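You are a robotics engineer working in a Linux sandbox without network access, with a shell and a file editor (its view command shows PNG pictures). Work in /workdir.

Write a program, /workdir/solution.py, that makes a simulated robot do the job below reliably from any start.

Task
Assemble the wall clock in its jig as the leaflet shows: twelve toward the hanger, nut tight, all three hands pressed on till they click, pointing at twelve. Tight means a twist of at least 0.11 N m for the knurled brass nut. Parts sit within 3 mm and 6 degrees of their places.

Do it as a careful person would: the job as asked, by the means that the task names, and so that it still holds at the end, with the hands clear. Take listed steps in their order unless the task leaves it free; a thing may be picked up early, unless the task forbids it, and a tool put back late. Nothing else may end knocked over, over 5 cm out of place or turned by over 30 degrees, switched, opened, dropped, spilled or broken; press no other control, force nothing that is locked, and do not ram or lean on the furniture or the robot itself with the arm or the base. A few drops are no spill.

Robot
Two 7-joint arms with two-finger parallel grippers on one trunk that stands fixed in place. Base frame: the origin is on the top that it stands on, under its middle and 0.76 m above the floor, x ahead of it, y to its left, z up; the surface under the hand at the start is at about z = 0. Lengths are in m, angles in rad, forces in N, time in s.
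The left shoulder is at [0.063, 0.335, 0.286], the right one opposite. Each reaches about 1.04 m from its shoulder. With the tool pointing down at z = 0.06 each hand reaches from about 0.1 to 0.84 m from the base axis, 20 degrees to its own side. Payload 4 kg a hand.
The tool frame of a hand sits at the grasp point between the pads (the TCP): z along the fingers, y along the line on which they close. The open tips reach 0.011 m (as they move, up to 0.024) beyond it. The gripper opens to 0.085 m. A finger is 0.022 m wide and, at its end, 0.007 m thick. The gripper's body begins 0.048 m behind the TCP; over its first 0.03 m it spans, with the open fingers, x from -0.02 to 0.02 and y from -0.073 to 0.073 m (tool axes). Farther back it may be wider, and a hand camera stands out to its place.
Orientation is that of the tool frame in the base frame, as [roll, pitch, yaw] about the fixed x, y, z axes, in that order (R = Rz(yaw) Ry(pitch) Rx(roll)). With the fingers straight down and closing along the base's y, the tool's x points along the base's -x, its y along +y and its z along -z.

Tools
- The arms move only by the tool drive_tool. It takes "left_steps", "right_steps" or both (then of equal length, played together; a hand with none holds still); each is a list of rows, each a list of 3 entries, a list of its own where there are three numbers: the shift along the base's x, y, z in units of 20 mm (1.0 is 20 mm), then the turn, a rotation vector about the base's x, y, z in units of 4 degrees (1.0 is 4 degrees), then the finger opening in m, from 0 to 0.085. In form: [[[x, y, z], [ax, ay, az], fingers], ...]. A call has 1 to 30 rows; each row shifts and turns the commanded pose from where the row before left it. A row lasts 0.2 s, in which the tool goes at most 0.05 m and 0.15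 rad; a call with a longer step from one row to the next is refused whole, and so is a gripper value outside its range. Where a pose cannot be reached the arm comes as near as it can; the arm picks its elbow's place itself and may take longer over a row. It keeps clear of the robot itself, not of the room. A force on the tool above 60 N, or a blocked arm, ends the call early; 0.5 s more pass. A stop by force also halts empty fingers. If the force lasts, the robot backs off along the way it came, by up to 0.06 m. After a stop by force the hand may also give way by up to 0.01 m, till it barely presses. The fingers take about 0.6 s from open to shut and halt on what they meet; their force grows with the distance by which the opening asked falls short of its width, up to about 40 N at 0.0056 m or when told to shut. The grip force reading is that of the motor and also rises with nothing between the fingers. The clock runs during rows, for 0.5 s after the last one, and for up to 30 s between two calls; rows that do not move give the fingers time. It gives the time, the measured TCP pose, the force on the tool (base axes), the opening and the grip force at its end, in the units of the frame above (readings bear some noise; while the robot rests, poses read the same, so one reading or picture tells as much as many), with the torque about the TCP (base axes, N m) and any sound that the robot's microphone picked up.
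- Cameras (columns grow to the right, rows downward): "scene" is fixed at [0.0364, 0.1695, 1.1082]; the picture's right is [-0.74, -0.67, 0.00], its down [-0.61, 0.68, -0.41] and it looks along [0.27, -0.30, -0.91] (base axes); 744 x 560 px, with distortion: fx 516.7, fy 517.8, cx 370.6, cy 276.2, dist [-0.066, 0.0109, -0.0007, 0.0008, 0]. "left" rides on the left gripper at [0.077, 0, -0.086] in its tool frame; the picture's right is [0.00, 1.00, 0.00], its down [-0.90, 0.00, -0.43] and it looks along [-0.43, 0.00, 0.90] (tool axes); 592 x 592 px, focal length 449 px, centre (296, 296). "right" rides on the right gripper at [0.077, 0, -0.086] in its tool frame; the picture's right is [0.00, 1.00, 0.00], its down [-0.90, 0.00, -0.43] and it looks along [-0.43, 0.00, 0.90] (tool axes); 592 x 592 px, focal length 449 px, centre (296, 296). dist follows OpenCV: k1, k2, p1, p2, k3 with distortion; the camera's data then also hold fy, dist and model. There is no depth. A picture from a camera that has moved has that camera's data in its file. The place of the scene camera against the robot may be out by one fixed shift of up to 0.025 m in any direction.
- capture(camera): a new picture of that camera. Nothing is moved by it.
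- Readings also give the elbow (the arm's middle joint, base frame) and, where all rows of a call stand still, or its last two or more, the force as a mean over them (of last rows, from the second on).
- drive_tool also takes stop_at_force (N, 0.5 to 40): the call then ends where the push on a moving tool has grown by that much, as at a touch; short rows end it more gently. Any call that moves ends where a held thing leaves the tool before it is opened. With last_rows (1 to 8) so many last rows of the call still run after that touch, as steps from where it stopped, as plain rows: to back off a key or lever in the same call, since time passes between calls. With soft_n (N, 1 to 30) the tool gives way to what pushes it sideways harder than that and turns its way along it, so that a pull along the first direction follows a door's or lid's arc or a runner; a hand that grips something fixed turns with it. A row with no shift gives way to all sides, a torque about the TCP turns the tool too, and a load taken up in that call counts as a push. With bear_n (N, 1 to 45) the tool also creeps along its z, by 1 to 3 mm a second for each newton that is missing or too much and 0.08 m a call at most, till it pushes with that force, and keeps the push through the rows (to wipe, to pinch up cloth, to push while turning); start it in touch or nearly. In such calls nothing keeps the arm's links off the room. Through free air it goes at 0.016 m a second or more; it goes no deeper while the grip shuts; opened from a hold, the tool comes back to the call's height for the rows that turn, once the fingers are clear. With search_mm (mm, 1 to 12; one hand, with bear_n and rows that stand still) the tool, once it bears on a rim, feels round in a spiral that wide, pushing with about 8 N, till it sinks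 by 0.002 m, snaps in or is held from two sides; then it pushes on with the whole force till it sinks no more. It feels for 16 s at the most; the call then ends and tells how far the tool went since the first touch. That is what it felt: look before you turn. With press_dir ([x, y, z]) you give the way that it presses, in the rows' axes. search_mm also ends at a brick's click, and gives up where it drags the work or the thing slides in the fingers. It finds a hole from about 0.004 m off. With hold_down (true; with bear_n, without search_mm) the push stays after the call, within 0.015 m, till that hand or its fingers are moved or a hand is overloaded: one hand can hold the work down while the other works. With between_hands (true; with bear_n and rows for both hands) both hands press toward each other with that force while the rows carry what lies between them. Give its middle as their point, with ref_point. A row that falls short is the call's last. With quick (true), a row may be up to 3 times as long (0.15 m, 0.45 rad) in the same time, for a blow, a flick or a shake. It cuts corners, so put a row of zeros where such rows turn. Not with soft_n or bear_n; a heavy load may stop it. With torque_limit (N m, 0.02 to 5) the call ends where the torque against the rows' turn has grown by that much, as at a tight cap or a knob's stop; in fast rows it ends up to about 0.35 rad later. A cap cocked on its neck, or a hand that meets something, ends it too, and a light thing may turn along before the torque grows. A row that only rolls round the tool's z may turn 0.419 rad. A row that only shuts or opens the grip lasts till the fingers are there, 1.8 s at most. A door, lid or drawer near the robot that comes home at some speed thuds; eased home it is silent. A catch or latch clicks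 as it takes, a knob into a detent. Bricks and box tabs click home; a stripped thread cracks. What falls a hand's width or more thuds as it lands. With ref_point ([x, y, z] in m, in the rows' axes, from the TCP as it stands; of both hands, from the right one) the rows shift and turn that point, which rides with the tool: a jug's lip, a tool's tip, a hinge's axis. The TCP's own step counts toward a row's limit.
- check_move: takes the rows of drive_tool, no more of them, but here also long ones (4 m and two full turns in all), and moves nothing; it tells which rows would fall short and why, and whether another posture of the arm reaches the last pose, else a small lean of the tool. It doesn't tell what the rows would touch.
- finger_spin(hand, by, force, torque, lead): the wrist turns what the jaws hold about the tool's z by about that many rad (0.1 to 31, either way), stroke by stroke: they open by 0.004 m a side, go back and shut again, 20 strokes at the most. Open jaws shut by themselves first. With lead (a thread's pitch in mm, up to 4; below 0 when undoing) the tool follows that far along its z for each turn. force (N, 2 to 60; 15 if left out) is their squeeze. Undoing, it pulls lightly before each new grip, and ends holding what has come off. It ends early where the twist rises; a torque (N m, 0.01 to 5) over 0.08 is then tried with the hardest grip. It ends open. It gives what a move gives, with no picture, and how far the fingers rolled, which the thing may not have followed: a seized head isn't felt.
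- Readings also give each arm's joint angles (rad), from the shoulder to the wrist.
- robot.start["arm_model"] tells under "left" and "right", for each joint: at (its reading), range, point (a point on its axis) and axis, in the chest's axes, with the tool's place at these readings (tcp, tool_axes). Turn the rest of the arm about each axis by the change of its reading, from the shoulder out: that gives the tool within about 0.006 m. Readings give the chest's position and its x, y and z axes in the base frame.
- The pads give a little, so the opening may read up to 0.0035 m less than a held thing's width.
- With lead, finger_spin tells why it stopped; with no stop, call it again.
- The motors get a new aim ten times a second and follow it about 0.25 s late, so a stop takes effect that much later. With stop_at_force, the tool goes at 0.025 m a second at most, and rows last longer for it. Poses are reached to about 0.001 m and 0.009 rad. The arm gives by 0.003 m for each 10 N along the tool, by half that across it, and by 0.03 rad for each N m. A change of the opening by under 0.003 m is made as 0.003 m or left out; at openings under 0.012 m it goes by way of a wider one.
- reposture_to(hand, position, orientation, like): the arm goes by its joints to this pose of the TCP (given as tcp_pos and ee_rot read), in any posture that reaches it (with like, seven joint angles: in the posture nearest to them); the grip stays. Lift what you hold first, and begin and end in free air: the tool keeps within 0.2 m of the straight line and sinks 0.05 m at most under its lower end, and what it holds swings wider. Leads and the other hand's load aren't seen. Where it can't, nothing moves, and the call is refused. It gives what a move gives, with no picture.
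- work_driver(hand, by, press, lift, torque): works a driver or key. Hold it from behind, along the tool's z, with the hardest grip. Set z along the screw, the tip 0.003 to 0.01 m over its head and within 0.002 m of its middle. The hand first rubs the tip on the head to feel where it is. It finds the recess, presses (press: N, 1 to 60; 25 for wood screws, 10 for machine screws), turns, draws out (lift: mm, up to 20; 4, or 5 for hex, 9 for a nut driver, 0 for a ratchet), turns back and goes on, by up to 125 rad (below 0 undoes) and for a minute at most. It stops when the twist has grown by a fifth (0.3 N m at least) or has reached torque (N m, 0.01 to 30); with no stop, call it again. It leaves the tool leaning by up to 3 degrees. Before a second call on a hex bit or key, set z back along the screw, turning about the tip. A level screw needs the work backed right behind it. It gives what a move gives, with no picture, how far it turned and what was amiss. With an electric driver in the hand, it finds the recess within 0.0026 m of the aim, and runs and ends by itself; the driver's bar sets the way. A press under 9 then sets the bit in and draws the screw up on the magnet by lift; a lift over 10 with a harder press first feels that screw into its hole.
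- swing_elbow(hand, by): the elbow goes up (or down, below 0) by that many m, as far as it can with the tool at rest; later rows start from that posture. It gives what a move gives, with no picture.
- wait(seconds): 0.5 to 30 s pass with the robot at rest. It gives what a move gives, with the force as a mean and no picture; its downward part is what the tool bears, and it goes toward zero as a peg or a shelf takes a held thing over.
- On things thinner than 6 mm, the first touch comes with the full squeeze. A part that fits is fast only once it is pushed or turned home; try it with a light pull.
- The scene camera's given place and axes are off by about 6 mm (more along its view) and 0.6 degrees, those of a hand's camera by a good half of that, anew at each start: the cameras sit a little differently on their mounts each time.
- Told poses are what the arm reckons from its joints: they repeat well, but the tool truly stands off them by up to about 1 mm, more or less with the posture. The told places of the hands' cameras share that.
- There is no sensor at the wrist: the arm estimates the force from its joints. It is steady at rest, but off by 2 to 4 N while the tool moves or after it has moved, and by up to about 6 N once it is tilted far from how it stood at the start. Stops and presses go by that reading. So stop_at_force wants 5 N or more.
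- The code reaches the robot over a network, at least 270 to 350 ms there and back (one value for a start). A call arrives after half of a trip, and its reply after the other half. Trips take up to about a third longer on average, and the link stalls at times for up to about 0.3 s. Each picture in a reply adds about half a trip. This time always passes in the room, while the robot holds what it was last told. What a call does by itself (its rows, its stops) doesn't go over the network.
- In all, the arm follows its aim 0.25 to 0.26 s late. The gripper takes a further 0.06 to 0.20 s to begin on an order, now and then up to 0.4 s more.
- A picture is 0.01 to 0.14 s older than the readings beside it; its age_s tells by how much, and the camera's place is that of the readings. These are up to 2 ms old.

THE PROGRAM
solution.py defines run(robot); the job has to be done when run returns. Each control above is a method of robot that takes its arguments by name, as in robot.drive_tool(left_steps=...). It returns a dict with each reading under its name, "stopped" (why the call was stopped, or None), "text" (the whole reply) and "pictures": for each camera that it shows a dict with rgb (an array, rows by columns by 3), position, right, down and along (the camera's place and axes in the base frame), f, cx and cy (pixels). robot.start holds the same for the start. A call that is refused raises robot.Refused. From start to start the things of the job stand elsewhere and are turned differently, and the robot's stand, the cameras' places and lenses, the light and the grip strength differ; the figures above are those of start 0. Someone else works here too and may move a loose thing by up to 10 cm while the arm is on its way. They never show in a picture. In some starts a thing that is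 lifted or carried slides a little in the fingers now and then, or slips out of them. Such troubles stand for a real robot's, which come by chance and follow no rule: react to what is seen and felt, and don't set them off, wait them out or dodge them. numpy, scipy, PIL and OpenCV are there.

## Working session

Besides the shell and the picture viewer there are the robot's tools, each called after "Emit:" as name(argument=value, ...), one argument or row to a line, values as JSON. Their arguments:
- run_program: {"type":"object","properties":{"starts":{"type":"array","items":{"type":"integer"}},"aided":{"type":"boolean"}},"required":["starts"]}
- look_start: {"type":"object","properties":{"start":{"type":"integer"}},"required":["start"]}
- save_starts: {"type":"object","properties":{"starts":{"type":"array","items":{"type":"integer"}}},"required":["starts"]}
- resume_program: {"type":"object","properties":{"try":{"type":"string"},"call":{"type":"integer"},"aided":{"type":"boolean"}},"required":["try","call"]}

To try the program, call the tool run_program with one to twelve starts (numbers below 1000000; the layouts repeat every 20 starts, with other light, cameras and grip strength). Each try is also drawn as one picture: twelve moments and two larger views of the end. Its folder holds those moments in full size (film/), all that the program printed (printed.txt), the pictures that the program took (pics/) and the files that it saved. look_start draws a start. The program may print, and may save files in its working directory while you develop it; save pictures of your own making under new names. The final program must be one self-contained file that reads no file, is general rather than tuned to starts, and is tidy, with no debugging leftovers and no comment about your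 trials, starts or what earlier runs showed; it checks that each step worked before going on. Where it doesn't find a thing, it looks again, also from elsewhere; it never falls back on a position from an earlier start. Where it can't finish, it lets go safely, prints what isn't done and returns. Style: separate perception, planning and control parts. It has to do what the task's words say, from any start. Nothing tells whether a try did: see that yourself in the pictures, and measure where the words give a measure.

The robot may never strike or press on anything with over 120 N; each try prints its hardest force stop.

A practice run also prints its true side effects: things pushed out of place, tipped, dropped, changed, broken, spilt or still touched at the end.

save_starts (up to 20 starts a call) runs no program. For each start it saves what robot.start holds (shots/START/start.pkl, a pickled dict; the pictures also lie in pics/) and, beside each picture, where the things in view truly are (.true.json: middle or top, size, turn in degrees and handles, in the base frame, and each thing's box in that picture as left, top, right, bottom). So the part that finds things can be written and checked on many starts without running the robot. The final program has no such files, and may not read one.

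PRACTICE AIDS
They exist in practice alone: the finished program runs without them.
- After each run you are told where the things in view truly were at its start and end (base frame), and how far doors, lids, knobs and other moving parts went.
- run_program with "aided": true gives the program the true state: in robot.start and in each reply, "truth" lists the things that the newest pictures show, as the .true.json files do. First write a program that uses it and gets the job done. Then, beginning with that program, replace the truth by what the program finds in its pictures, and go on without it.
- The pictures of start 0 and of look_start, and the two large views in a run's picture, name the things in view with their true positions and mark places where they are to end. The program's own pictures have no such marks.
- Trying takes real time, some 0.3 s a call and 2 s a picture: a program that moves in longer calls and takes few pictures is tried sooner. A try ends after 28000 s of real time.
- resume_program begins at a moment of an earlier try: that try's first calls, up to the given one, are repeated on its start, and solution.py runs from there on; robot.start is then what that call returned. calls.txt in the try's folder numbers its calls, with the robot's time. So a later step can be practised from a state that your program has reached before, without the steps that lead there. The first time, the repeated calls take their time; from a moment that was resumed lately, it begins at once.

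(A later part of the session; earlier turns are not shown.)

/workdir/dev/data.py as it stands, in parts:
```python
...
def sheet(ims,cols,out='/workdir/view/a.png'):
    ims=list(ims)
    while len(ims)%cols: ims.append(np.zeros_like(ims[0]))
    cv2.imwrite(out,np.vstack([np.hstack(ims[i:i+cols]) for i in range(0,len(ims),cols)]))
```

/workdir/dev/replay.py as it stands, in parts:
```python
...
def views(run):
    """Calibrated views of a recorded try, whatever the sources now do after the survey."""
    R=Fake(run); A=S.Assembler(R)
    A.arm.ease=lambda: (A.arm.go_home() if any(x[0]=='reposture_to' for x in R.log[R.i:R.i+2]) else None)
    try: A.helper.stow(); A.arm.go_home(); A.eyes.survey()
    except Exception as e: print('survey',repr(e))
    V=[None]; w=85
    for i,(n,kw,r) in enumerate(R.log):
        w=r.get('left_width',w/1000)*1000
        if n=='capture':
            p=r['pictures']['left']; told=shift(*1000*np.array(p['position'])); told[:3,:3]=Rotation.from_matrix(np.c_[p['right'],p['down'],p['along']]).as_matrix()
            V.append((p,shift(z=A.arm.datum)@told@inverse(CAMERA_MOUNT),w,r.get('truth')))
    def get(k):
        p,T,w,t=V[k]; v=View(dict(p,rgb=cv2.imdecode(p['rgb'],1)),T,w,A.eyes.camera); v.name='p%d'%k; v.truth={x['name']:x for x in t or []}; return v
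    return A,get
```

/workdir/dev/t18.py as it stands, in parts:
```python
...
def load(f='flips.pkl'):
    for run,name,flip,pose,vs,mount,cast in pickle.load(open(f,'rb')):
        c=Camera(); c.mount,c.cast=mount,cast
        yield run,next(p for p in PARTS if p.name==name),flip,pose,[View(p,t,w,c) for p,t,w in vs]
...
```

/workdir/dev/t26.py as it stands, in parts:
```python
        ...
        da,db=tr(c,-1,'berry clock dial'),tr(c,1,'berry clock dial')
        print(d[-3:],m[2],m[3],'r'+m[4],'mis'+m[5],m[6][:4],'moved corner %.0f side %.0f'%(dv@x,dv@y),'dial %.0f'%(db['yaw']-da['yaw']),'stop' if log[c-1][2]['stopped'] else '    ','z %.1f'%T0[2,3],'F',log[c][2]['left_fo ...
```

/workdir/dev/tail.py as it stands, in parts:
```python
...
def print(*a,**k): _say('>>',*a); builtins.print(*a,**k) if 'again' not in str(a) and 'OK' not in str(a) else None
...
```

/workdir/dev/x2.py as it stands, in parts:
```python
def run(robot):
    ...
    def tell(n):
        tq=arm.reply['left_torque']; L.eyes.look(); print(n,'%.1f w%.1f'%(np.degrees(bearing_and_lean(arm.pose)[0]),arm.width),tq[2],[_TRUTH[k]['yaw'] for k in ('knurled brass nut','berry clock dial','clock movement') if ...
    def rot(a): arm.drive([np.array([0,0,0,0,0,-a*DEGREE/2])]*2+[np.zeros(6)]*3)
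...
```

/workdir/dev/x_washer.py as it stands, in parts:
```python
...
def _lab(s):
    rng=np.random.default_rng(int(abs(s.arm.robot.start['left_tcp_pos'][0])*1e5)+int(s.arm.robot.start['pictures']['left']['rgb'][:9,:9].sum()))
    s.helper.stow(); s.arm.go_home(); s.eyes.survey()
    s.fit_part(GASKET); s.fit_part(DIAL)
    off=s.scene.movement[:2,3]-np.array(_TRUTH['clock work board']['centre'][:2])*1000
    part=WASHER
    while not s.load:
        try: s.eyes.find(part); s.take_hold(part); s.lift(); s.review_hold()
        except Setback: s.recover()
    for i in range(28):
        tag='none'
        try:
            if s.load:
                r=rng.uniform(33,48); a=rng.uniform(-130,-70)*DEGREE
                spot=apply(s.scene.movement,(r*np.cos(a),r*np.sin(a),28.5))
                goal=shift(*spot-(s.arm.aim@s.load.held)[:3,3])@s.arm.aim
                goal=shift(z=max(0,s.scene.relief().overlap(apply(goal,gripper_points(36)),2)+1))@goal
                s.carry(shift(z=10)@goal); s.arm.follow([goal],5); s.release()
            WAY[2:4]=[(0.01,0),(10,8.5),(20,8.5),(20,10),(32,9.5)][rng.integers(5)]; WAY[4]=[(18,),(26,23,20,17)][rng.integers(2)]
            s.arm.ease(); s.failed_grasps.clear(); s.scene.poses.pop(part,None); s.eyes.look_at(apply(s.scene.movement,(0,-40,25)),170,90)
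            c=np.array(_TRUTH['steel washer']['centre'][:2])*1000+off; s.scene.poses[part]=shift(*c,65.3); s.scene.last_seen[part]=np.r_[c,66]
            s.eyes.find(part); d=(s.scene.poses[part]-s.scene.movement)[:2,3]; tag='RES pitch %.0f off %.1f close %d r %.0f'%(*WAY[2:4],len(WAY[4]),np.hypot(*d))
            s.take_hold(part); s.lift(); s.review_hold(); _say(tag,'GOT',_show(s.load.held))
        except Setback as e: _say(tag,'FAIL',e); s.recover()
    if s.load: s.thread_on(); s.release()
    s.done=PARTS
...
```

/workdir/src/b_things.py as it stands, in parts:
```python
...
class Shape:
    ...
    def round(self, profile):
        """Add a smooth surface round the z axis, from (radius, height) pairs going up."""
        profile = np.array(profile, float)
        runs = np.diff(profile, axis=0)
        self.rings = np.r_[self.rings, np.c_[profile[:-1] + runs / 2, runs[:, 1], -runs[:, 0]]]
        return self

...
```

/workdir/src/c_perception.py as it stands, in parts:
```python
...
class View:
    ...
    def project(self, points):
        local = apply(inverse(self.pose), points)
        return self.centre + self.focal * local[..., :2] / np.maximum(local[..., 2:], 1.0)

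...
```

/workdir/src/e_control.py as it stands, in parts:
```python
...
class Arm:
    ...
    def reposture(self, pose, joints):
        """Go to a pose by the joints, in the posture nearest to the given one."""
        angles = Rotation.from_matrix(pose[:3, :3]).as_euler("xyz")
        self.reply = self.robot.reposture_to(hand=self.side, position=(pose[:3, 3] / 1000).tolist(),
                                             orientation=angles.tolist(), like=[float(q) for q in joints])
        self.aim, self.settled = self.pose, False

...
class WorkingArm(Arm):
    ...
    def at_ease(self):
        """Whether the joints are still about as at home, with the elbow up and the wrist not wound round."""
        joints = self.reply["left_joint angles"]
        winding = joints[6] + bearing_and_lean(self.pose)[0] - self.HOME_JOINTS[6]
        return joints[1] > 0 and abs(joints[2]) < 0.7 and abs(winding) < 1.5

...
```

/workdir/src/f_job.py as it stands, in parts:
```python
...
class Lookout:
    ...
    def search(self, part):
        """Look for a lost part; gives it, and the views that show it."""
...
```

```bash
cd /workdir/dev; cat > t27.py <<'E'
from replay import *
A,get=views('035_start710')
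ims=[]
for k in (35,36,37,38,39,40,41,42,43):
    v=get(k); im=v.rgb[:,:,::-1].astype(np.uint8).copy()
    im=cv2.resize(im,(444,444),interpolation=cv2.INTER_AREA); cv2.putText(im,v.name,(2,14),0,0.5,(0,0,255),1); ims.append(im)
sheet(ims,3)
st,L=pickle.load(open('/workdir/runs/035_start710/log.pkl','rb'))
for i in list(range(114,140))+list(range(144,167)):
    n,kw,r=L[i]
    if n=='capture': continue
    print(i+1,n,{k:v for k,v in kw.items() if 'steps' not in k and k not in('like','position','orientation','hand')},np.round(np.array(r['left_tcp_pos'])*1000,1),np.round(np.degrees(r['left_ee_rot']),1),r['left_force'],r['left_torque'],round(r['left_width']*1000,1),r['left_joint angles'],(r['stopped'] or '')[:30])
E
python t27.py
```

```text
115 drive_tool {} [303.   79.2 123.1] [179.9   0.  -80. ] [-1.4, -0.1, -1.3] [0.11, -0.11, -0.09] 32.5 [0.759, 0.374, -0.045, 2.094, 0.024, 0.675, 0.574] 
116 drive_tool {} [303.3  79.  123.3] [179.9  -0.1 -80. ] [-1.4, -0.1, -1.3] [0.12, -0.11, -0.09] 32.5 [0.759, 0.372, -0.047, 2.093, 0.024, 0.675, 0.576] 
117 drive_tool {'stop_at_force': 5} [303.1  79.3  95.3] [179.9   0.  -80. ] [-0.9, 0.8, -0.8] [-0.02, -0.14, 0.05] 32.5 [0.785, 0.435, -0.012, 2.126, 0.007, 0.581, 0.593] 
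118 finger_spin {'by': np.float64(12.566370614359172), 'lead': np.float64(1.0), 'torque': 0.16} [304.7  80.8  93.1] [-179.7    0.2   99.7] [-0.9, -0.3, -0.5] [0.15, -0.12, 0.0] 30.8 [0.023, 0.789, -1.168, 2.103, 0.948, 0.925, 2.8] 
119 drive_tool {} [304.7  80.9  93.1] [-179.8    0.2   99.7] [-0.9, -0.3, -0.5] [0.18, -0.14, 0.0] 30.8 [0.023, 0.789, -1.168, 2.103, 0.948, 0.925, 2.8] 
120 drive_tool {'stop_at_force': 5} [304.2  80.8  94.1] [179.9   0.2  56. ] [-1.5, 0.0, -2.7] [0.07, -0.16, 0.0] 30.8 [0.117, 1.663, -2.079, 2.107, 1.382, 2.049, 3.061] 
121 finger_spin {'by': np.float64(12.566370614359172), 'lead': np.float64(1.0), 'torque': 0.16} [304.   79.9  91.1] [-179.9    0.  -141.1] [-1.7, -0.1, -0.8] [-0.01, -0.19, -0.03] 30.8 [0.075, 0.728, -1.066, 2.107, 0.883, 0.852, 0.777] the twist at the wrist rose to
122 drive_tool {} [304.   79.9  91.1] [-179.9    0.  -141.1] [-1.7, -0.1, -0.8] [-0.02, -0.17, -0.04] 30.8 [0.075, 0.728, -1.066, 2.107, 0.883, 0.852, 0.777] 
123 drive_tool {'stop_at_force': 5} [303.9  80.   93.2] [179.8   0.1 -80. ] [0.0, 0.3, -1.3] [0.09, 0.02, 0.01] 30.8 [0.222, 0.588, -0.796, 2.105, 0.648, 0.714, -0.051] 
124 finger_spin {'by': 0.6, 'lead': np.float64(1.0), 'torque': 0.16} [304.2  79.7  92.9] [ 179.9    0.1 -114.4] [-1.0, -0.4, -0.8] [0.07, -0.03, -0.01] 30.8 [0.178, 0.621, -0.871, 2.103, 0.716, 0.747, 0.482] 
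125 drive_tool {} [304.2  79.7  92.9] [ 179.9    0.1 -114.4] [-1.0, -0.4, -0.8] [0.08, -0.04, -0.02] 30.8 [0.178, 0.621, -0.871, 2.103, 0.716, 0.747, 0.482] 
126 drive_tool {'stop_at_force': 5} [304.4  79.9  95.4] [-179.8    0.   -79.9] [-1.1, 0.6, -1.8] [0.03, -0.19, 0.01] 30.8 [0.281, 0.546, -0.705, 2.108, 0.571, 0.681, 0.023] 
127 finger_spin {'by': np.float64(12.566370614359172), 'lead': np.float64(1.0), 'torque': 0.16} [305.1  80.8  93.8] [-179.4    0.4   99.7] [-0.3, -1.4, -2.3] [0.29, -0.05, 0.0] 29.9 [-0.017, 0.864, -1.267, 2.101, 1.012, 1.007, 2.737] 
128 drive_tool {} [305.1  80.8  93.8] [-179.4    0.4   99.7] [-0.3, -1.3, -2.4] [0.3, -0.05, 0.03] 32.8 [-0.017, 0.864, -1.267, 2.101, 1.012, 1.007, 2.737] 
129 drive_tool {'stop_at_force': 5} [303.5  80.1  94.6] [-179.9    0.5   55.9] [0.8, -0.1, -0.9] [0.13, 0.08, 0.06] 32.8 [0.117, 1.667, -2.084, 2.105, 1.379, 2.051, 3.061] 
130 finger_spin {'by': np.float64(12.566370614359172), 'lead': np.float64(1.0), 'torque': 0.16} [304.9  80.   92.4] [-179.7   -0.5  138.3] [-0.7, -0.2, -1.5] [0.02, -0.2, 0.02] 29.6 [-0.014, 1.358, -1.751, 2.094, 1.286, 1.613, 1.763] the twist at the wrist rose to
131 drive_tool {} [304.9  80.   92.4] [-179.7   -0.5  138.3] [-0.7, -0.2, -1.5] [0.0, -0.2, 0.03] 32.8 [-0.014, 1.358, -1.751, 2.094, 1.286, 1.613, 1.763] 
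132 drive_tool {'stop_at_force': 5} [304.1  80.6  94.3] [179.9   0.1 -80. ] [-0.1, -0.1, -1.5] [0.1, 0.1, 0.04] 32.8 [-0.04, 1.037, -1.456, 2.098, 1.138, 1.223, -0.553] 
133 finger_spin {'by': 0.6, 'lead': np.float64(1.0), 'torque': 0.16} [304.4  80.4  94.5] [-180.     0.1  -86. ] [-1.8, 1.0, -1.5] [-0.08, -0.36, -0.03] 30.8 [-0.038, 1.033, -1.454, 2.098, 1.14, 1.222, -0.45] the twist at the wrist rose to
134 drive_tool {} [304.4  80.4  94.5] [-180.     0.1  -86. ] [-1.7, 1.0, -1.5] [-0.1, -0.33, -0.02] 30.8 [-0.038, 1.033, -1.454, 2.098, 1.14, 1.222, -0.45] 
135 drive_tool {'stop_at_force': 5} [303.5  79.5  93.2] [180.    0.2 -80.1] [-1.0, -1.2, -2.0] [0.25, -0.1, -0.03] 30.8 [-0.03, 1.016, -1.431, 2.1, 1.129, 1.197, -0.545] 
136 finger_spin {'by': 0.6, 'lead': np.float64(1.0), 'torque': 0.16} [304.5  80.   93.3] [-179.9    0.2  -85.4] [-1.6, -0.1, -1.0] [0.13, -0.2, -0.05] 29.9 [-0.031, 1.014, -1.429, 2.098, 1.131, 1.197, -0.45] the twist at the wrist rose to
137 drive_tool {} [304.5  80.   93.3] [-179.9    0.2  -85.4] [-1.5, -0.1, -1.0] [0.13, -0.18, -0.05] 32.8 [-0.031, 1.014, -1.429, 2.098, 1.131, 1.197, -0.45] 
138 drive_tool {} [304.6  80.  230.5] [-179.8    0.1  -85.4] [-1.4, -0.2, -2.0] [0.08, -0.33, 0.02] 32.8 [-0.141, 0.836, -1.698, 1.887, 0.838, 1.456, -0.258] 
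139 reposture_to {} [250.4  80.  320.6] [ 179.8    0.1 -179.7] [-0.6, 0.6, -3.0] [-0.02, 0.08, 0.07] 32.8 [0.618, 0.035, -0.311, 1.784, 0.014, 1.326, 2.204] 
140 drive_tool {} [305.2  85.6 109.7] [-179.8   -0.1  -90.2] [-1.1, 0.7, -2.1] [-0.06, -0.12, 0.0] 85.2 [0.719, 0.398, -0.08, 2.121, 0.058, 0.621, 0.735] 
145 drive_tool {} [304.   79.2 123.4] [-180.    -0.1  -80.2] [-0.9, 1.3, -0.9] [-0.14, -0.09, -0.03] 32.5 [0.742, 0.374, -0.066, 2.091, 0.037, 0.675, 0.567] 
146 drive_tool {} [304.1  79.1 123.5] [-180.    -0.1  -80.3] [-0.9, 1.3, -0.9] [-0.15, -0.09, -0.05] 32.5 [0.742, 0.374, -0.066, 2.091, 0.037, 0.675, 0.567] 
147 drive_tool {'stop_at_force': 5} [303.8  79.4  92.8] [-180.    -0.1  -80.3] [-1.4, 2.0, -1.3] [-0.13, -0.2, 0.12] 32.5 [0.747, 0.442, -0.063, 2.128, 0.049, 0.572, 0.557] 
148 finger_spin {'by': -3.141592653589793, 'lead': np.float64(-1.0), 'torque': 0.32} [304.9  79.2  93.3] [-179.9   -0.3  -63.3] [-0.2, 0.0, -1.1] [0.03, -0.04, -0.02] 30.8 [0.803, 0.438, 0.012, 2.131, -0.007, 0.569, 0.319] the twist at the wrist rose to
149 drive_tool {} [304.9  79.2  93.3] [-179.9   -0.3  -63.3] [-0.2, 0.1, -1.2] [0.02, -0.04, -0.01] 30.8 [0.803, 0.438, 0.012, 2.131, -0.007, 0.569, 0.319] 
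150 drive_tool {} [304.3  79.3 230.9] [-179.8   -0.4  -63.3] [-0.9, 0.5, -3.9] [0.06, -0.17, -0.13] 30.8 [0.792, 0.183, -0.003, 1.918, 0.002, 1.033, 0.309] 
151 reposture_to {} [250.   80.2 319.9] [-179.9    0.  -179.8] [-0.9, 0.1, -1.5] [0.07, -0.05, -0.04] 30.8 [0.677, 0.028, -0.244, 1.792, 0.005, 1.321, 2.215] 
152 drive_tool {} [307.4  85.5 109.5] [-179.9    0.1  -90.1] [0.1, -0.4, -1.9] [0.13, -0.08, 0.07] 85.2 [0.803, 0.398, 0.033, 2.117, -0.017, 0.628, 0.815] 
154 drive_tool {} [311.4  76.3 110.1] [179.8   0.  179.6] [-1.0, 1.1, -2.9] [-0.09, -0.21, -0.06] 85.2 [0.482, 0.452, -0.405, 2.072, 0.284, 0.672, 2.072] 
156 drive_tool {} [311.8  75.7 126.7] [179.9   0.  179.7] [-0.3, 0.0, -0.8] [-0.05, -0.03, -0.08] 85.2 [0.464, 0.419, -0.426, 2.051, 0.26, 0.723, 2.091] 
157 drive_tool {} [291.2   7.5 117.6] [179.7  -0.1 169.4] [0.4, 0.6, -2.0] [-0.04, 0.07, -0.01] 20.1 [0.635, 0.511, -0.433, 1.936, 0.305, 0.763, 2.084] 
159 drive_tool {} [291.3   8.9 110.5] [179.9   0.  169. ] [0.5, 1.1, -2.0] [-0.01, 0.02, 0.08] 20.1 [0.634, 0.522, -0.431, 1.95, 0.316, 0.737, 2.084] 
160 drive_tool {'stop_at_force': 5} [291.4   8.9  89.5] [179.9   0.  169. ] [-0.8, -0.4, -1.7] [0.1, -0.17, 0.01] 20.1 [0.651, 0.562, -0.408, 1.972, 0.347, 0.677, 2.056] 
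161 drive_tool {} [291.5   9.4  90.3] [179.8  -0.1 169.3] [-2.0, 1.9, -2.2] [0.19, -0.3, 0.22] 6.5 [0.653, 0.562, -0.408, 1.97, 0.346, 0.682, 2.053] 
162 drive_tool {} [298.8   8.8  89.3] [ 179.5   -0.9 -179.7] [-14.1, 5.4, 3.0] [0.02, 0.12, -0.45] 6.8 [0.661, 0.571, -0.367, 1.943, 0.293, 0.698, 1.93] 
163 drive_tool {} [306.7   7.5 118.6] [-179.8    0.1 -178.5] [-0.6, 0.3, -5.4] [-0.09, -0.05, 0.02] 6.5 [0.637, 0.513, -0.387, 1.913, 0.271, 0.763, 1.941] 
164 drive_tool {'stop_at_force': 5} [307.    6.9 106.5] [-179.8    0.  -178.5] [-2.9, -1.0, -3.7] [0.09, -0.34, 0.0] 6.0 [0.642, 0.538, -0.379, 1.925, 0.284, 0.73, 1.929] stopped in row 6 (left hand): 
165 drive_tool {} [306.9   7.3 107.3] [-179.8    0.  -178.5] [-2.4, -0.3, -2.1] [0.14, -0.38, 0.08] 12.1 [0.642, 0.536, -0.38, 1.925, 0.284, 0.731, 1.929] 
166 drive_tool {} [306.8   7.4 129.2] [-179.7    0.  -178.4] [0.4, 0.4, -3.1] [0.1, 0.08, 0.03] 12.1 [0.623, 0.496, -0.403, 1.902, 0.262, 0.792, 1.948] 
167 drive_tool {} [308.7  86.9 110.8] [179.7   0.  -89.9] [-0.4, 0.6, -1.7] [-0.06, -0.05, 0.05] 85.2 [0.77, 0.396, 0.003, 2.112, -0.005, 0.637, 0.805] 
```

View /workdir/view/a.png

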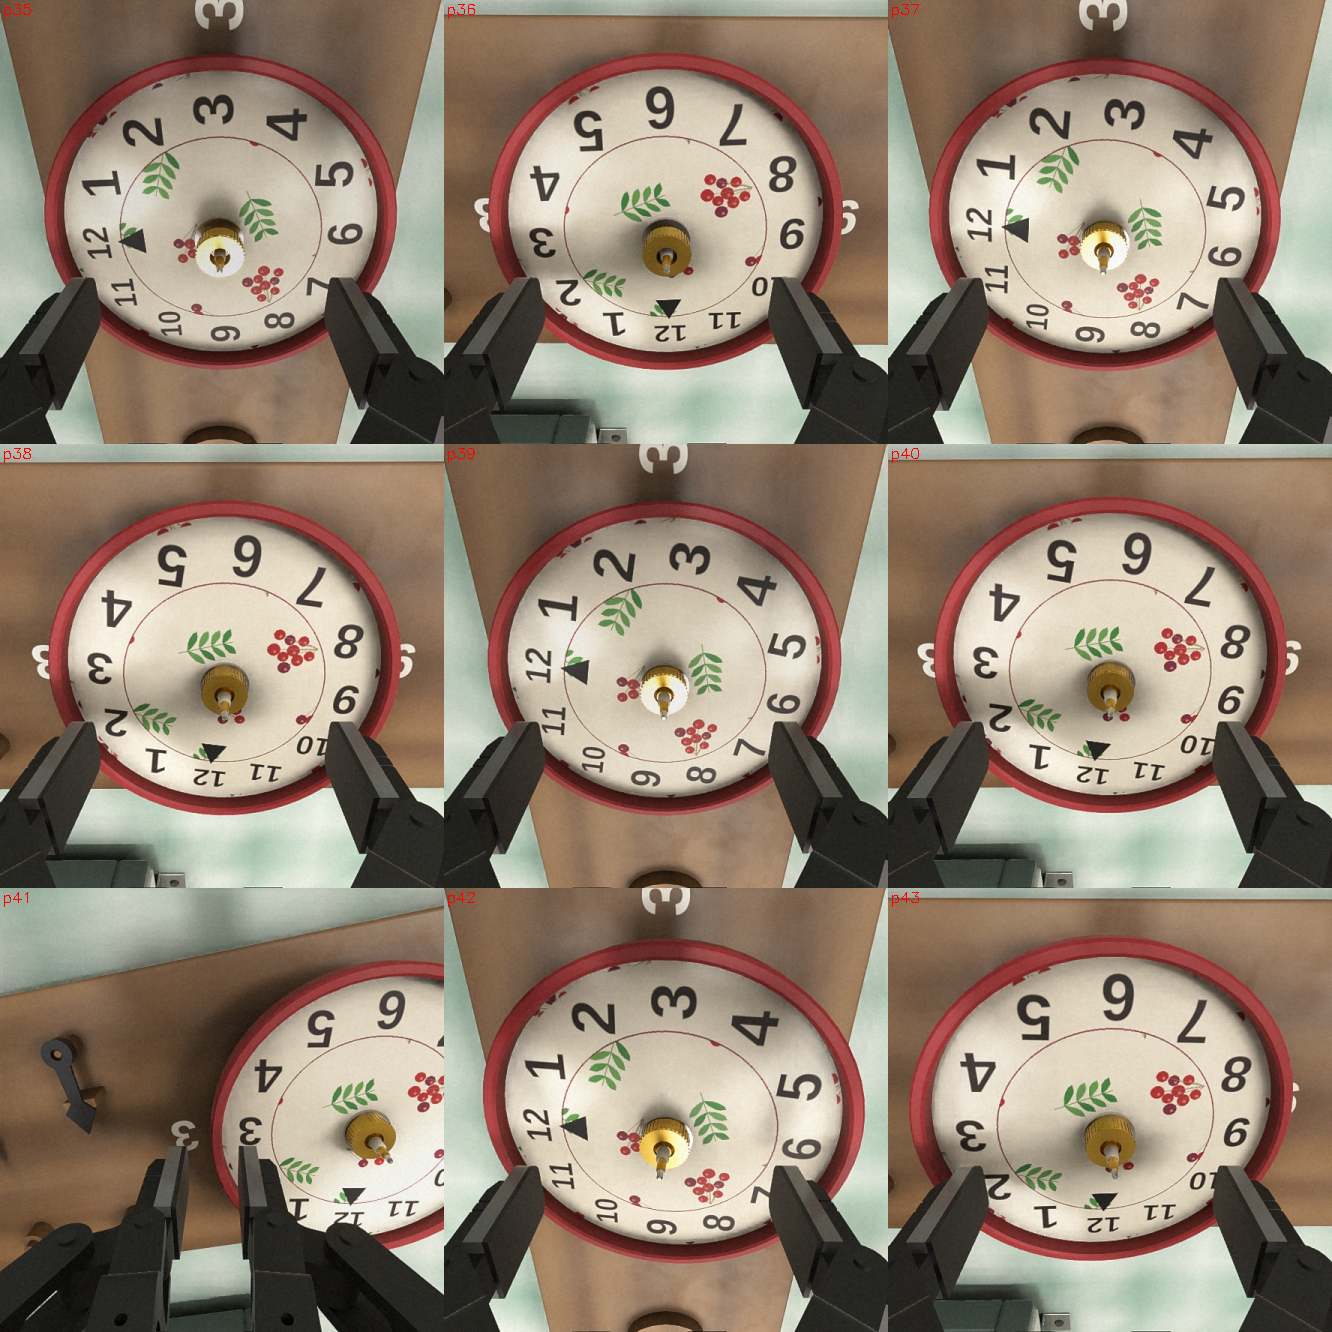

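```bash
cd /workdir; grep -c "heard: pop" runs/0[23]*/dbg.txt 2>/dev/null | grep -v ":0"; grep -h -A3 "hand 3 " runs/02[4-9]*/dbg.txt runs/03*/dbg.txt | grep -v "feel\|shaft" | cut -c1-160 | head -50; cd dev; cat > t28.py <<'E'
from replay import *
A,get=views('035_start705')
ims=[]
for k in (71,72,73,74,75,76,77,79,80):
    v=get(k); c=v.project(np.array([325,131,85.]))
    im=v.rgb[:,:,::-1].astype(np.uint8).copy()
    if k>72: im=cv2.getRectSubPix(im,(260,260),tuple(map(float,c)))
    im=cv2.resize(im,(444,444),interpolation=cv2.INTER_CUBIC); cv2.putText(im,v.name,(2,14),0,0.5,(0,0,255),1); ims.append(im)
sheet(ims,3)
st,L=pickle.load(open('/workdir/runs/035_start705/log.pkl','rb'))
for i in list(range(276,308)):
    n,kw,r=L[i]
    if n=='capture': continue
    print(i+1,n,{k:v for k,v in kw.items() if 'steps' not in k and k not in('like','position','orientation','hand')},np.round(np.array(r['left_tcp_pos'])*1000,1),np.round(np.degrees(r['left_ee_rot']),1),r['left_force'],round(r['left_width']*1000,1),[l for l in r['text'].splitlines() if l.startswith('heard')])
E
python t28.py
```

```text
runs/035_start705/dbg.txt:1
[683 c235 p63]  confirm second hand 3 [252.3 128.7  88.8] t[5. 1.] h3.8 0.51 
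[702 c245 p65]  confirm second hand 2 [253.  128.6  89.1] t[5. 2.] h-1.1 0.51 
[714 c250 p65]   !! drive_tool stopped in row 12 (left hand): the force on the tool changed by as much as was asked; the commanded pose now lies on the row's li
--
[708 c246 p71]  confirm second hand 3 [305.1 130.3  88.7] t[ 5. -1.] h-7.1 0.49 
[727 c256 p73]  confirm second hand 2 [304.9 130.2  88.7] t[ 5. -1.] h-2.3 0.48 
--
[515 c162 p45]  confirm hour hand 3 [253.2 131.   77.1] t[ 6. -1.] h-4.7 0.42 
[535 c172 p47]  confirm hour hand 2 [253.3 131.2  77.2] t[ 6. -1.] h-1.1 0.45 
[546 c177 p47]   !! drive_tool stopped in row 11 (left hand): the force on the tool changed by as much as was asked; the commanded pose now lies on the row's li
--
[1213 c348 p92]  confirm hour hand 3 [254.9 132.2  76.9] t[ 6. -1.] h-6.0 0.43  TRUE [254.6 130.8] z74 h-6 t6
[1232 c358 p94]  confirm hour hand 2 [255.5 132.4  76.8] t[ 6. -1.] h1.2 0.45  TRUE [254.5 130.7] z74 h1 t6
[1244 c363 p94]   !! drive_tool stopped in row 11 (left hand): the force on the tool changed by as much as was asked; the commanded pose now lies on the row's l
--
[1507 c462 p115]  confirm minute hand 3 [256.1 131.4  80.9] t[ 5. -2.] h-2.8 0.45  TRUE [312.  126.5] z80 h177 t179
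[1526 c472 p117]  confirm minute hand 2 [255.6 131.1  81.6] t[ 5. -3.] h-1.1 0.48  TRUE [312.  128.5] z80 h179 t177
--
[1641 c523 p126]  confirm minute hand 3 [255.8 132.3  81.3] t[ 5. -5.] h-3.5 0.46  TRUE [311.9 126. ] z80 h176 t178
[1660 c533 p128]  confirm minute hand 2 [255.7 131.9  81.1] t[ 6. -3.] h1.0 0.40  TRUE [312.  130.5] z80 h181 t178
--
[1750 c574 p135]  confirm minute hand 3 [256.2 131.3  80.9] t[ 5. -0.] h2.9 0.42  TRUE [312.  132.5] z80 h183 t179
[1765 c582 p135]   home left
[1774 c586 p137]  confirm minute hand 2 [255.5 131.8  81.5] t[ 6. -3.] h0.2 0.44  TRUE [312. 130.] z80 h180 t178
--
[1918 c651 p148]  confirm minute hand 3 [256.8 131.6  79.9] t[ 5. -4.] h-3.0 0.36  TRUE [312.  126.5] z80 h177 t177
[1927 c657 p148] >> Stopped: the minute hand could not be fitted
[1933 c661 p148] >> Not fitted: minute hand, second hand
[1933 c661 p148] end cpu 351
--
[666 c271 p74]  confirm second hand 3 [254.4 131.1  88.9] t[4. 4.] h4.6 0.48  TRUE [254.6 130.5] z84 h5 t6
[680 c279 p74]   home left
[689 c283 p76]  confirm second hand 2 [254.6 131.3  88.6] t[4. 3.] h0.9 0.54  TRUE [254.5 130. ] z84 h2 t5
--
[834 c253 p80]  confirm minute hand 3 [304.6 132.   83.4] t[6. 0.] h-10.7 0.56  TRUE [304.5 130.3] z78 h-11 t6
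[853 c263 p82]  confirm minute hand 2 [304.6 131.   83.4] t[6. 2.] h2.2 0.57  TRUE [304. 130.] z77 h2 t6
--
[870 c301 p78]  confirm minute hand 3 [304.4 130.6  81.7] t[0. 1.] h-7.3 0.56 
[877 c305 p78]   !! drive_tool None ['heard: pop'] [0.3036, 0.1298, 0.1061] 0.0143 
[889 c311 p80]  confirm minute hand 2 [304.3 130.8  81.9] t[ 6. -0.] h-1.2 0.57 
--
[931 c333 p87]  confirm second hand 3 [304.4 131.3  89.2] t[ 4. -0.] h-3.8 0.53 
[949 c343 p89]  confirm second hand 2 [303.9 130.5  89.1] t[ 5. -0.] h-2.1 0.49 
--
[671 c237 p64]  confirm second hand 3 [253.6 130.3  88. ] t[2. 3.] h3.0 0.47 
[690 c247 p66]  confirm second hand 2 [253.5 130.4  88.2] t[ 4. -1.] h0.7 0.52 
--
[595 c203 p56]  confirm minute hand 3 [303.6 130.6  82.8] t[ 6. -1.] h-10.0 0.57 
[610 c211 p56]   home left
[619 c215 p58]  confirm minute hand 2 [303.7 130.5  82.7] t[6. 0.] h0.6 0.57 
278 drive_tool {} [302.1 130.3 115.4] [-178.6    3.8  179.9] [0.4, 1.7, 1.5] 13.9 []
279 drive_tool {'stop_at_force': 5} [302.  130.  106.2] [-178.6    3.8  179.9] [0.0, 1.4, 1.5] 13.9 []
280 drive_tool {} [302.  130.  106.3] [-178.6    3.8  179.9] [0.1, 1.4, 1.4] 22.8 []
281 drive_tool {} [300.2 130.8 127.4] [-178.6    3.9  179.9] [0.2, 2.2, 0.2] 22.8 []
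282 drive_tool {} [300.4 130.7 229.6] [-178.5    3.8  179.9] [0.4, 1.4, 0.4] 22.8 []
283 reposture_to {} [250.7  80.  320.4] [-180.     0.2  179.9] [-0.4, 1.4, 0.3] 22.8 []
284 drive_tool {} [305.5 131.8 122.5] [-179.9    0.   -89.8] [-0.2, 2.4, 1.7] 85.3 []
286 drive_tool {} [306.7 128.8 123.4] [180.   -0.2 179.9] [0.1, 1.7, 1.5] 85.3 []
288 drive_tool {} [306.  128.9 133.9] [ 180.    -0.3 -179.9] [-0.2, 1.4, 0.4] 85.3 []
289 drive_tool {} [304.1 129.5 134.2] [ 180.    -0.2 -179.9] [1.2, 1.4, 2.1] 20.4 []
290 drive_tool {} [304.1 129.5 134.2] [ 180.    -0.2 -179.9] [1.2, 1.4, 2.1] 6.8 []
291 drive_tool {'stop_at_force': 5} [304.4 129.7 112.6] [ 180.    -0.2 -179.9] [0.1, 1.4, 1.3] 6.8 []
292 drive_tool {'stop_at_force': 24} [304.9 129.  111.4] [ 180.    -0.2 -179.9] [0.8, 1.2, 2.9] 6.8 ['heard: snap']
293 drive_tool {} [304.8 129.1 111.3] [ 180.    -0.2 -179.9] [0.5, 1.2, 1.4] 12.9 []
294 drive_tool {} [303.9 129.4 132.2] [ 180.    -0.2 -179.9] [-0.2, 2.9, 1.6] 12.9 []
295 drive_tool {} [303.  132.2 121.2] [179.8  -0.3 -89.8] [-0.5, 1.8, 1.8] 84.7 []
297 drive_tool {} [306.1 129.7 121.2] [-179.7   -0.2 -179.9] [0.1, 2.1, 1.8] 84.7 []
299 drive_tool {} [306.7 129.3 125.9] [-179.7   -0.2 -179.6] [0.2, 2.5, 0.9] 84.7 []
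300 drive_tool {} [303.9 130.2 125.4] [-179.7   -0.2 -176.9] [1.2, 0.8, 0.5] 27.9 []
302 drive_tool {} [303.1 129.5 118.6] [ 180.     0.1 -177. ] [0.7, 1.6, 1.3] 27.9 []
303 drive_tool {'stop_at_force': 5} [303.5 129.3 106. ] [-179.9    0.2 -177. ] [-0.2, 1.5, 2.1] 27.9 []
304 drive_tool {} [303.5 129.7 106.2] [-179.9    0.2 -177. ] [-0.5, 1.7, 1.2] 14.3 []
305 drive_tool {} [303.6 129.8 106.1] [ 180.     0.2 -170.5] [-0.2, 1.0, 1.0] 14.3 ['heard: pop']
306 drive_tool {} [303.6 129.8 106.1] [ 180.     0.2 -170.5] [-0.3, 0.8, 0.9] 23.1 []
307 drive_tool {} [303.3 129.7 128.5] [ 180.     0.2 -170.5] [-0.5, 1.9, 1.1] 23.1 []
308 drive_tool {} [304.6 132.2 122.1] [179.9  -0.1 -89.8] [0.1, 1.6, 2.5] 85.3 []
```

View /workdir/view/a.png

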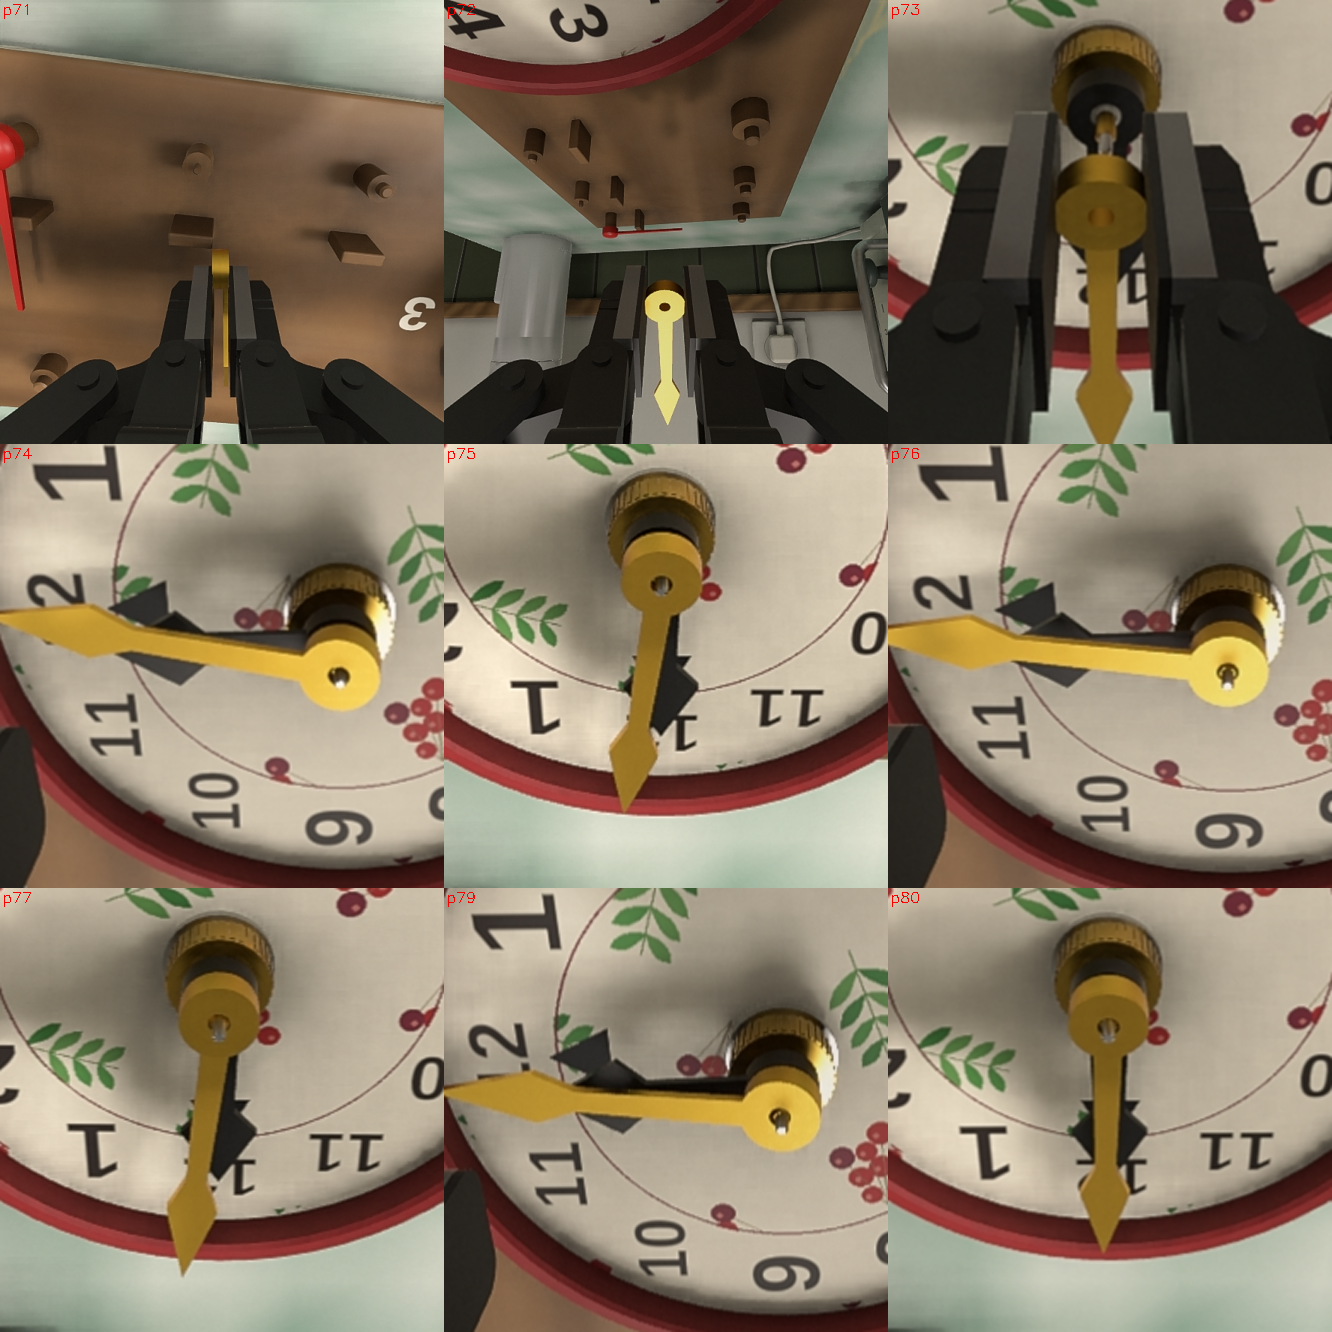

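```bash
cd /workdir/dev; cat x_common.py; echo ------; cat x_washer.py; echo -----; cat x_mix.py; echo ----; cat x_drop.py; echo; cat ed.py
```

```text
class Lab(Assembler):
    """Experiments from the truth, with no survey."""
    def setup(s,home=True):
        if home: s.helper.stow(); s.arm.go_home()
        s.eyes.look(); t=_TRUTH['clock work board']; s.eyes.scene=Scene(shift(t['centre'][0]*1000,t['centre'][1]*1000-1.7,40))
        s.scene.poses={p:s.scene.board@shift(*p.peg) for p in PARTS}
    def true(s,part):
        s.eyes.look(); t=_TRUTH[_TN[part.name]]; a=np.radians(t['yaw']+90); c=np.array(t['centre'][:2])*1000-_HUB.get(part.name,0)*np.array([np.cos(a),np.sin(a)])
        return shift(c[0],c[1]-1.7,t['foot_top_z'][0]*1000)@turn(z=a)
    def st(s): return 'p%s w%.1f f%.0f F%s'%(s.arm.pose[:3,3],s.arm.width,s.arm.reply['left_finger_force'],s.arm.reply['left_force'])
------

WAY=[1,3,20,8.5,(0,)]
def _lab(s):
    rng=np.random.default_rng(int(abs(s.arm.robot.start['left_tcp_pos'][0])*1e5)+int(s.arm.robot.start['pictures']['left']['rgb'][:9,:9].sum()))
    s.helper.stow(); s.arm.go_home(); s.eyes.survey()
    s.fit_part(GASKET); s.fit_part(DIAL)
    off=s.scene.movement[:2,3]-np.array(_TRUTH['clock work board']['centre'][:2])*1000
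    part=WASHER
    while not s.load:
        try: s.eyes.find(part); s.take_hold(part); s.lift(); s.review_hold()
        except Setback: s.recover()
    for i in range(28):
        tag='none'
        try:
            if s.load:
                r=rng.uniform(33,48); a=rng.uniform(-130,-70)*DEGREE
                spot=apply(s.scene.movement,(r*np.cos(a),r*np.sin(a),28.5))
                goal=shift(*spot-(s.arm.aim@s.load.held)[:3,3])@s.arm.aim
                goal=shift(z=max(0,s.scene.relief().overlap(apply(goal,gripper_points(36)),2)+1))@goal
                s.carry(shift(z=10)@goal); s.arm.follow([goal],5); s.release()
            WAY[2:4]=[(0.01,0),(10,8.5),(20,8.5),(20,10),(32,9.5)][rng.integers(5)]; WAY[4]=[(18,),(26,23,20,17)][rng.integers(2)]
            s.arm.ease(); s.failed_grasps.clear(); s.scene.poses.pop(part,None); s.eyes.look_at(apply(s.scene.movement,(0,-40,25)),170,90)
            c=np.array(_TRUTH['steel washer']['centre'][:2])*1000+off; s.scene.poses[part]=shift(*c,65.3); s.scene.last_seen[part]=np.r_[c,66]
            s.eyes.find(part); d=(s.scene.poses[part]-s.scene.movement)[:2,3]; tag='RES pitch %.0f off %.1f close %d r %.0f'%(*WAY[2:4],len(WAY[4]),np.hypot(*d))
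            s.take_hold(part); s.lift(); s.review_hold(); _say(tag,'GOT',_show(s.load.held))
        except Setback as e: _say(tag,'FAIL',e); s.recover()
    if s.load: s.thread_on(); s.release()
    s.done=PARTS
Assembler.assemble=_lab
_LIMIT=[720,900]
-----

_FLIP=set(); _assemble=Assembler.assemble
def _mixed(s):
    rng=np.random.default_rng(int(abs(s.arm.robot.start['left_tcp_pos'][0])*1e5+abs(s.arm.robot.start['pictures']['left']['rgb'][:9,:9].sum()))+_SEED0)
    global _SEED; _SEED=int(rng.integers(1e6))
    _SHARE.update({p.name:0 for p in PARTS})
    if rng.random()<_RINGS:
        _SHARE.update(gasket=1,dial=0.5,washer=1,nut=1); todo=PARTS[:4]
        s.tighten_nut=lambda nut:(s.fastened.add(nut),setattr(NUT,'seat',33))
    else:
        todo=[GASKET,DIAL,HOUR,MINUTE,SECOND]
        for p in PARTS[4:]:
            if rng.random()<0.3: _FLIP.add(p.name)
            else: _SHARE[p.name]=1
    s.helper.stow(); s.arm.go_home(); s.eyes.survey()
    for part in todo:
        try: s.fit_part(part); print('OK',part.name)
        except Trouble as t: print('FAILED',part.name,t); s.recover()
    s.done=PARTS
Assembler.assemble=_mixed
_LIMIT=[1300,900]; _RINGS=0.5; _SEED0=0
----

_DROPPED=set(); _carry=Assembler.carry
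def _dropping(s,goal,via=()):
    part=s.load.part
    rng=np.random.default_rng(int(abs(s.arm.robot.start['left_tcp_pos'][0])*1e5+s.eyes.camera.cast[1]*0)+PARTS.index(part)+_SEED)
    if part in _DROPPED or rng.random()>_SHARE.get(part.name,1): _DROPPED.add(part); return _carry(s,goal,via)
    _DROPPED.add(part)
    route=plan_route(s.arm.aim,goal,s.load.points(),s.scene.relief(),7,via,True); k=max(1,int(len(route)*rng.uniform(0.1,0.92)))
    steps=s.arm.steps_through(route[:k+2],12); w=s.arm.opening
    row=lambda st,o:[(st[:3]/20).tolist(),(st[3:]/(4*DEGREE)).tolist(),o/1000]
    rows=[row(st,w) for st in steps[:-2]]+[row(st,s.load.width+14) for st in steps[-2:]]
    for i in range(0,len(rows),30): s.arm.reply=s.arm.robot.drive_tool(left_steps=rows[i:i+30])
    s.arm.aim=s.arm.pose; s.arm.grip(0); s.eyes.look(); _say('DROP',part.name,'%d/%d'%(k,len(route)),'from',(s.arm.pose@s.load.held)[:3,3],_tr(part))
    s.require_hold()
Assembler.carry=_dropping
_SEED=0; _SHARE={}

B,C,P,K,J=['/workdir/src/%s.py'%n for n in ('b_things','c_perception','d_planning','e_control','f_job')]
def sub(f,a,b):
    s=open(f).read(); assert s.count(a)==1,(f,a,s.count(a)); open(f,'w').write(s.replace(a,b))
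def between(f,a,b,new):
    s=open(f).read(); i=s.index(a); j=s.index(b,i) if b else len(s); open(f,'w').write(s[:i]+new+s[j:])
```

```bash
cd /workdir; grep -h "finger_spin\|at its end\|dial skew\|confirm dial\|confirm nut" runs/024_start320/dbg.txt | cut -c1-200; cd dev; cat > t29.py <<'E'
import pickle,glob,numpy as np,re,sys
np.set_printoptions(precision=1,suppress=True,linewidth=250)
for f in sorted(sum([glob.glob('/workdir/runs/%s*/log.pkl'%a) for a in sys.argv[1:]],[])):
    st,L=pickle.load(open(f,'rb')); d=open(f.replace('log.pkl','dbg.txt')).read()
    out=[]
    for n,kw,r in L:
        if n=='finger_spin':
            roll=float(re.search(r'fingers rolled: (\S+)',r['text'])[1]); k=int(re.search(r'strokes: (\S+)',r['text'])[1])
            out.append('%.2f%s/%d z%.1f'%(roll,'T' if r['stopped'] else '',k,r['left_tcp_pos'][2]*1000))
    print(f.split('/')[-2][4:],' | '.join(out),re.findall(r'dial skew (\S+)',d)[:3])
E
python t29.py 024 035
```

```text
[151 c76 p25]  confirm dial 2 [305.6  78.7  60.4] t[-0. -0.] h-0.2 0.71 
[196 c98 p32]  confirm nut 1 [ 358.1 -182.5   49.5] t[ 0. -0.] h0.0 0.39 
[199 c100 p33]  confirm nut 2 [ 357.7 -182.6   50.5] t[ 1. -0.] h0.1 0.45 
[234 c117 p37]  confirm nut 2 [306.3  78.9  72.7] t[1. 0.] h0.3 0.47 
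[424 c131 p37]   !! finger_spin the twist at the wrist rose to the torque asked for ['fingers rolled: 0.314', 'strokes: 2'] [0.3048, 0.0788, 0.0947] 0.0307 [ 0.4  0.5 -0.5  2.1  0.4  0.6  0.6]
[438 c134 p37]   !! finger_spin the twist at the wrist rose to the torque asked for ['fingers rolled: 0.035', 'strokes: 2'] [0.305, 0.0789, 0.0932] 0.0307 [ 0.5  0.5 -0.4  2.1  0.4  0.6  0.4]
[452 c137 p37]   !! finger_spin the twist at the wrist rose to the torque asked for ['fingers rolled: 0.035', 'strokes: 2'] [0.305, 0.0792, 0.0932] 0.0296 [ 0.5  0.5 -0.4  2.1  0.3  0.6  0.4]
[470 c144 p39]  confirm nut 2 [306.   79.5  66.8] t[ 0. -0.] h-0.0 0.40 
[494 c149 p39]   !! finger_spin None ['fingers rolled: -3.142', 'strokes: 2'] [0.3047, 0.0817, 0.0942] 0.0307 [ 1.3  0.5  0.7  2.1 -0.6  0.7 -2. ]
[520 c156 p41]  confirm dial 2 [305.9  79.6  60.7] t[ 0. -0.] h-5.6 0.73 
[525 c159 p42]  confirm dial 3 [305.9  79.6  60.7] t[ 0. -0.] h-5.6 0.72 
[545 c169 p44]  confirm nut 2 [305.4  78.9  67.6] t[1. 0.] h0.0 0.43 
[573 c174 p44]   !! finger_spin the twist at the wrist rose to the torque asked for ['fingers rolled: 2.653', 'strokes: 3'] [0.3049, 0.0799, 0.0945] 0.0296 [ 0.4  0.5 -0.5  2.1  0.4  0.6  2.1]
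[589 c177 p44]   !! finger_spin the twist at the wrist rose to the torque asked for ['fingers rolled: 0.035', 'strokes: 2'] [0.3047, 0.0795, 0.0929] 0.0307 [ 0.8  0.4  0.   2.1 -0.   0.6  0.7]
[603 c180 p44]   !! finger_spin the twist at the wrist rose to the torque asked for ['fingers rolled: 0.035', 'strokes: 2'] [0.3047, 0.0795, 0.0935] 0.0296 [ 0.8  0.4 -0.   2.1  0.   0.6  0.7]
[621 c187 p46]  confirm nut 2 [305.8  79.3  67.1] t[1. 0.] h-0.2 0.40 
start312 12.57/5 z94.1 | 12.57/6 z93.1 | 12.57/5 z93.6 | 0.21T/2 z93.0 | 0.04T/2 z93.6 | 0.04T/2 z93.0 []
start313 12.57/5 z93.0 | 12.57/5 z93.4 | 12.57/7 z93.3 | 0.30T/2 z93.5 | 0.37T/2 z93.2 | 0.04T/2 z93.3 []
start314 12.57/5 z94.7 | 12.57/5 z93.2 | 12.57/6 z91.4 | 0.21T/2 z93.8 | 0.45T/2 z93.6 | 0.42T/2 z93.7 []
start315 12.57/5 z93.6 | 12.57/6 z92.2 | 12.57/5 z94.6 | 0.04T/2 z93.9 | 0.04T/2 z93.1 | 0.04T/2 z93.0 []
start316 12.57/5 z93.2 | 12.57/5 z94.0 | 12.57/6 z92.0 | 0.21T/2 z94.5 | 0.04T/2 z93.5 | 0.04T/2 z94.3 []
start317 12.57/5 z94.2 | 12.57/5 z94.1 | 12.57/6 z92.8 | 0.21T/2 z94.7 | 0.04T/2 z93.7 | 0.04T/2 z93.6 []
start318 12.57/5 z93.5 | 12.57/5 z94.1 | 12.57/5 z93.0 | 0.30T/2 z93.1 | 0.04T/2 z92.9 | 0.04T/2 z93.7 []
start319 12.57/5 z93.8 | 12.57/5 z93.5 | 12.57/6 z91.4 | 0.19T/2 z96.0 | 0.04T/2 z94.5 | 0.04T/2 z94.1 []
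start320 12.57/5 z93.9 | 12.57/5 z94.8 | 12.57/5 z92.6 | 0.31T/2 z94.7 | 0.04T/2 z93.2 | 0.04T/2 z93.2 | -3.14/2 z94.2 | 2.65T/3 z94.5 | 0.04T/2 z92.9 | 0.04T/2 z93.5 []
start321 12.57/5 z93.8 | 12.57/5 z95.0 | 12.57/6 z93.3 | 0.14T/2 z94.1 | 0.04T/2 z93.2 | 0.04T/2 z93.4 []
start322 12.57/5 z94.2 | 12.57/5 z96.0 | 12.57/6 z93.7 | 0.19T/2 z95.3 | 0.04T/2 z93.5 | 0.04T/2 z93.2 []
start323 12.57/5 z93.6 | 12.57/6 z92.0 | 12.57/5 z93.7 | 0.19T/2 z94.1 | 0.42T/2 z93.9 | 0.42T/2 z93.2 []
start700 12.57/5 z93.8 | 12.57/6 z92.4 | 12.57/5 z93.8 | 0.16T/2 z93.4 | 0.04T/2 z93.6 | 0.04T/2 z93.2 ['2.2']
start701 12.57/5 z94.5 | 12.57/6 z93.1 | 12.57/5 z93.8 | 0.31T/2 z93.6 | 0.14T/2 z93.8 | 0.38T/2 z93.7 ['2.3', '-1.6', '-2.6']
start702 12.57/5 z94.1 | 12.57/5 z94.9 | 12.57/6 z92.5 | 0.30T/2 z94.1 | 0.02T/2 z93.5 | 0.04T/2 z92.8 ['2.2', '-1.0', '-1.9']
start703 12.57/5 z93.0 | 12.57/6 z91.3 | 12.57/5 z93.1 | 0.21T/2 z92.5 | 0.38T/2 z93.3 | 0.38T/2 z93.6 ['2.4', '1.4', '0.5']
start704 12.57/5 z94.1 | 12.57/5 z93.1 | 12.57/5 z94.2 | 0.16T/2 z94.0 | 0.04T/2 z92.6 | 0.04T/2 z93.6 ['1.7', '-0.0']
start705 12.57/5 z93.0 | 12.57/6 z92.3 | 12.57/5 z93.3 | 0.49T/2 z93.9 | 0.31T/2 z93.1 | 0.42T/2 z93.2 ['2.0', '0.3', '-0.7']
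start706 12.57/5 z93.5 | 12.57/5 z93.8 | 12.57/5 z93.4 | 0.04T/2 z93.5 | 0.04T/2 z93.7 | 0.04T/2 z93.2 ['1.9']
start707 12.57/5 z93.7 | 12.57/6 z93.1 | 12.57/5 z92.1 | 0.17T/2 z92.6 | 0.04T/2 z92.4 | 0.04T/2 z93.6 ['2.1', '1.2', '0.1']
start708 12.57/5 z93.6 | 12.57/6 z92.7 | 12.57/5 z94.6 | 0.19T/2 z94.4 | 0.04T/2 z93.1 | 0.04T/2 z93.7 ['2.1', '1.3']
start709 12.57/5 z93.7 | 12.57/5 z94.3 | 12.57/5 z93.1 | 0.31T/2 z92.8 | 0.42T/2 z93.8 | 0.38T/2 z93.4 ['2.2', '3.8']
start710 12.57/5 z93.1 | 10.77T/6 z91.1 | 0.59/1 z92.9 | 12.57/5 z93.8 | 1.26T/3 z92.4 | 0.04T/2 z94.5 | 0.04T/2 z93.3 | -0.21T/2 z93.3 ['2.4', '-8.7', '-10.5']
start711 12.57/5 z94.4 | 12.57/6 z91.3 | 12.57/5 z93.7 | 0.56T/2 z93.0 | 0.42T/2 z93.3 | 0.04T/2 z93.7 ['2.3', '0.7', '-0.4']
```

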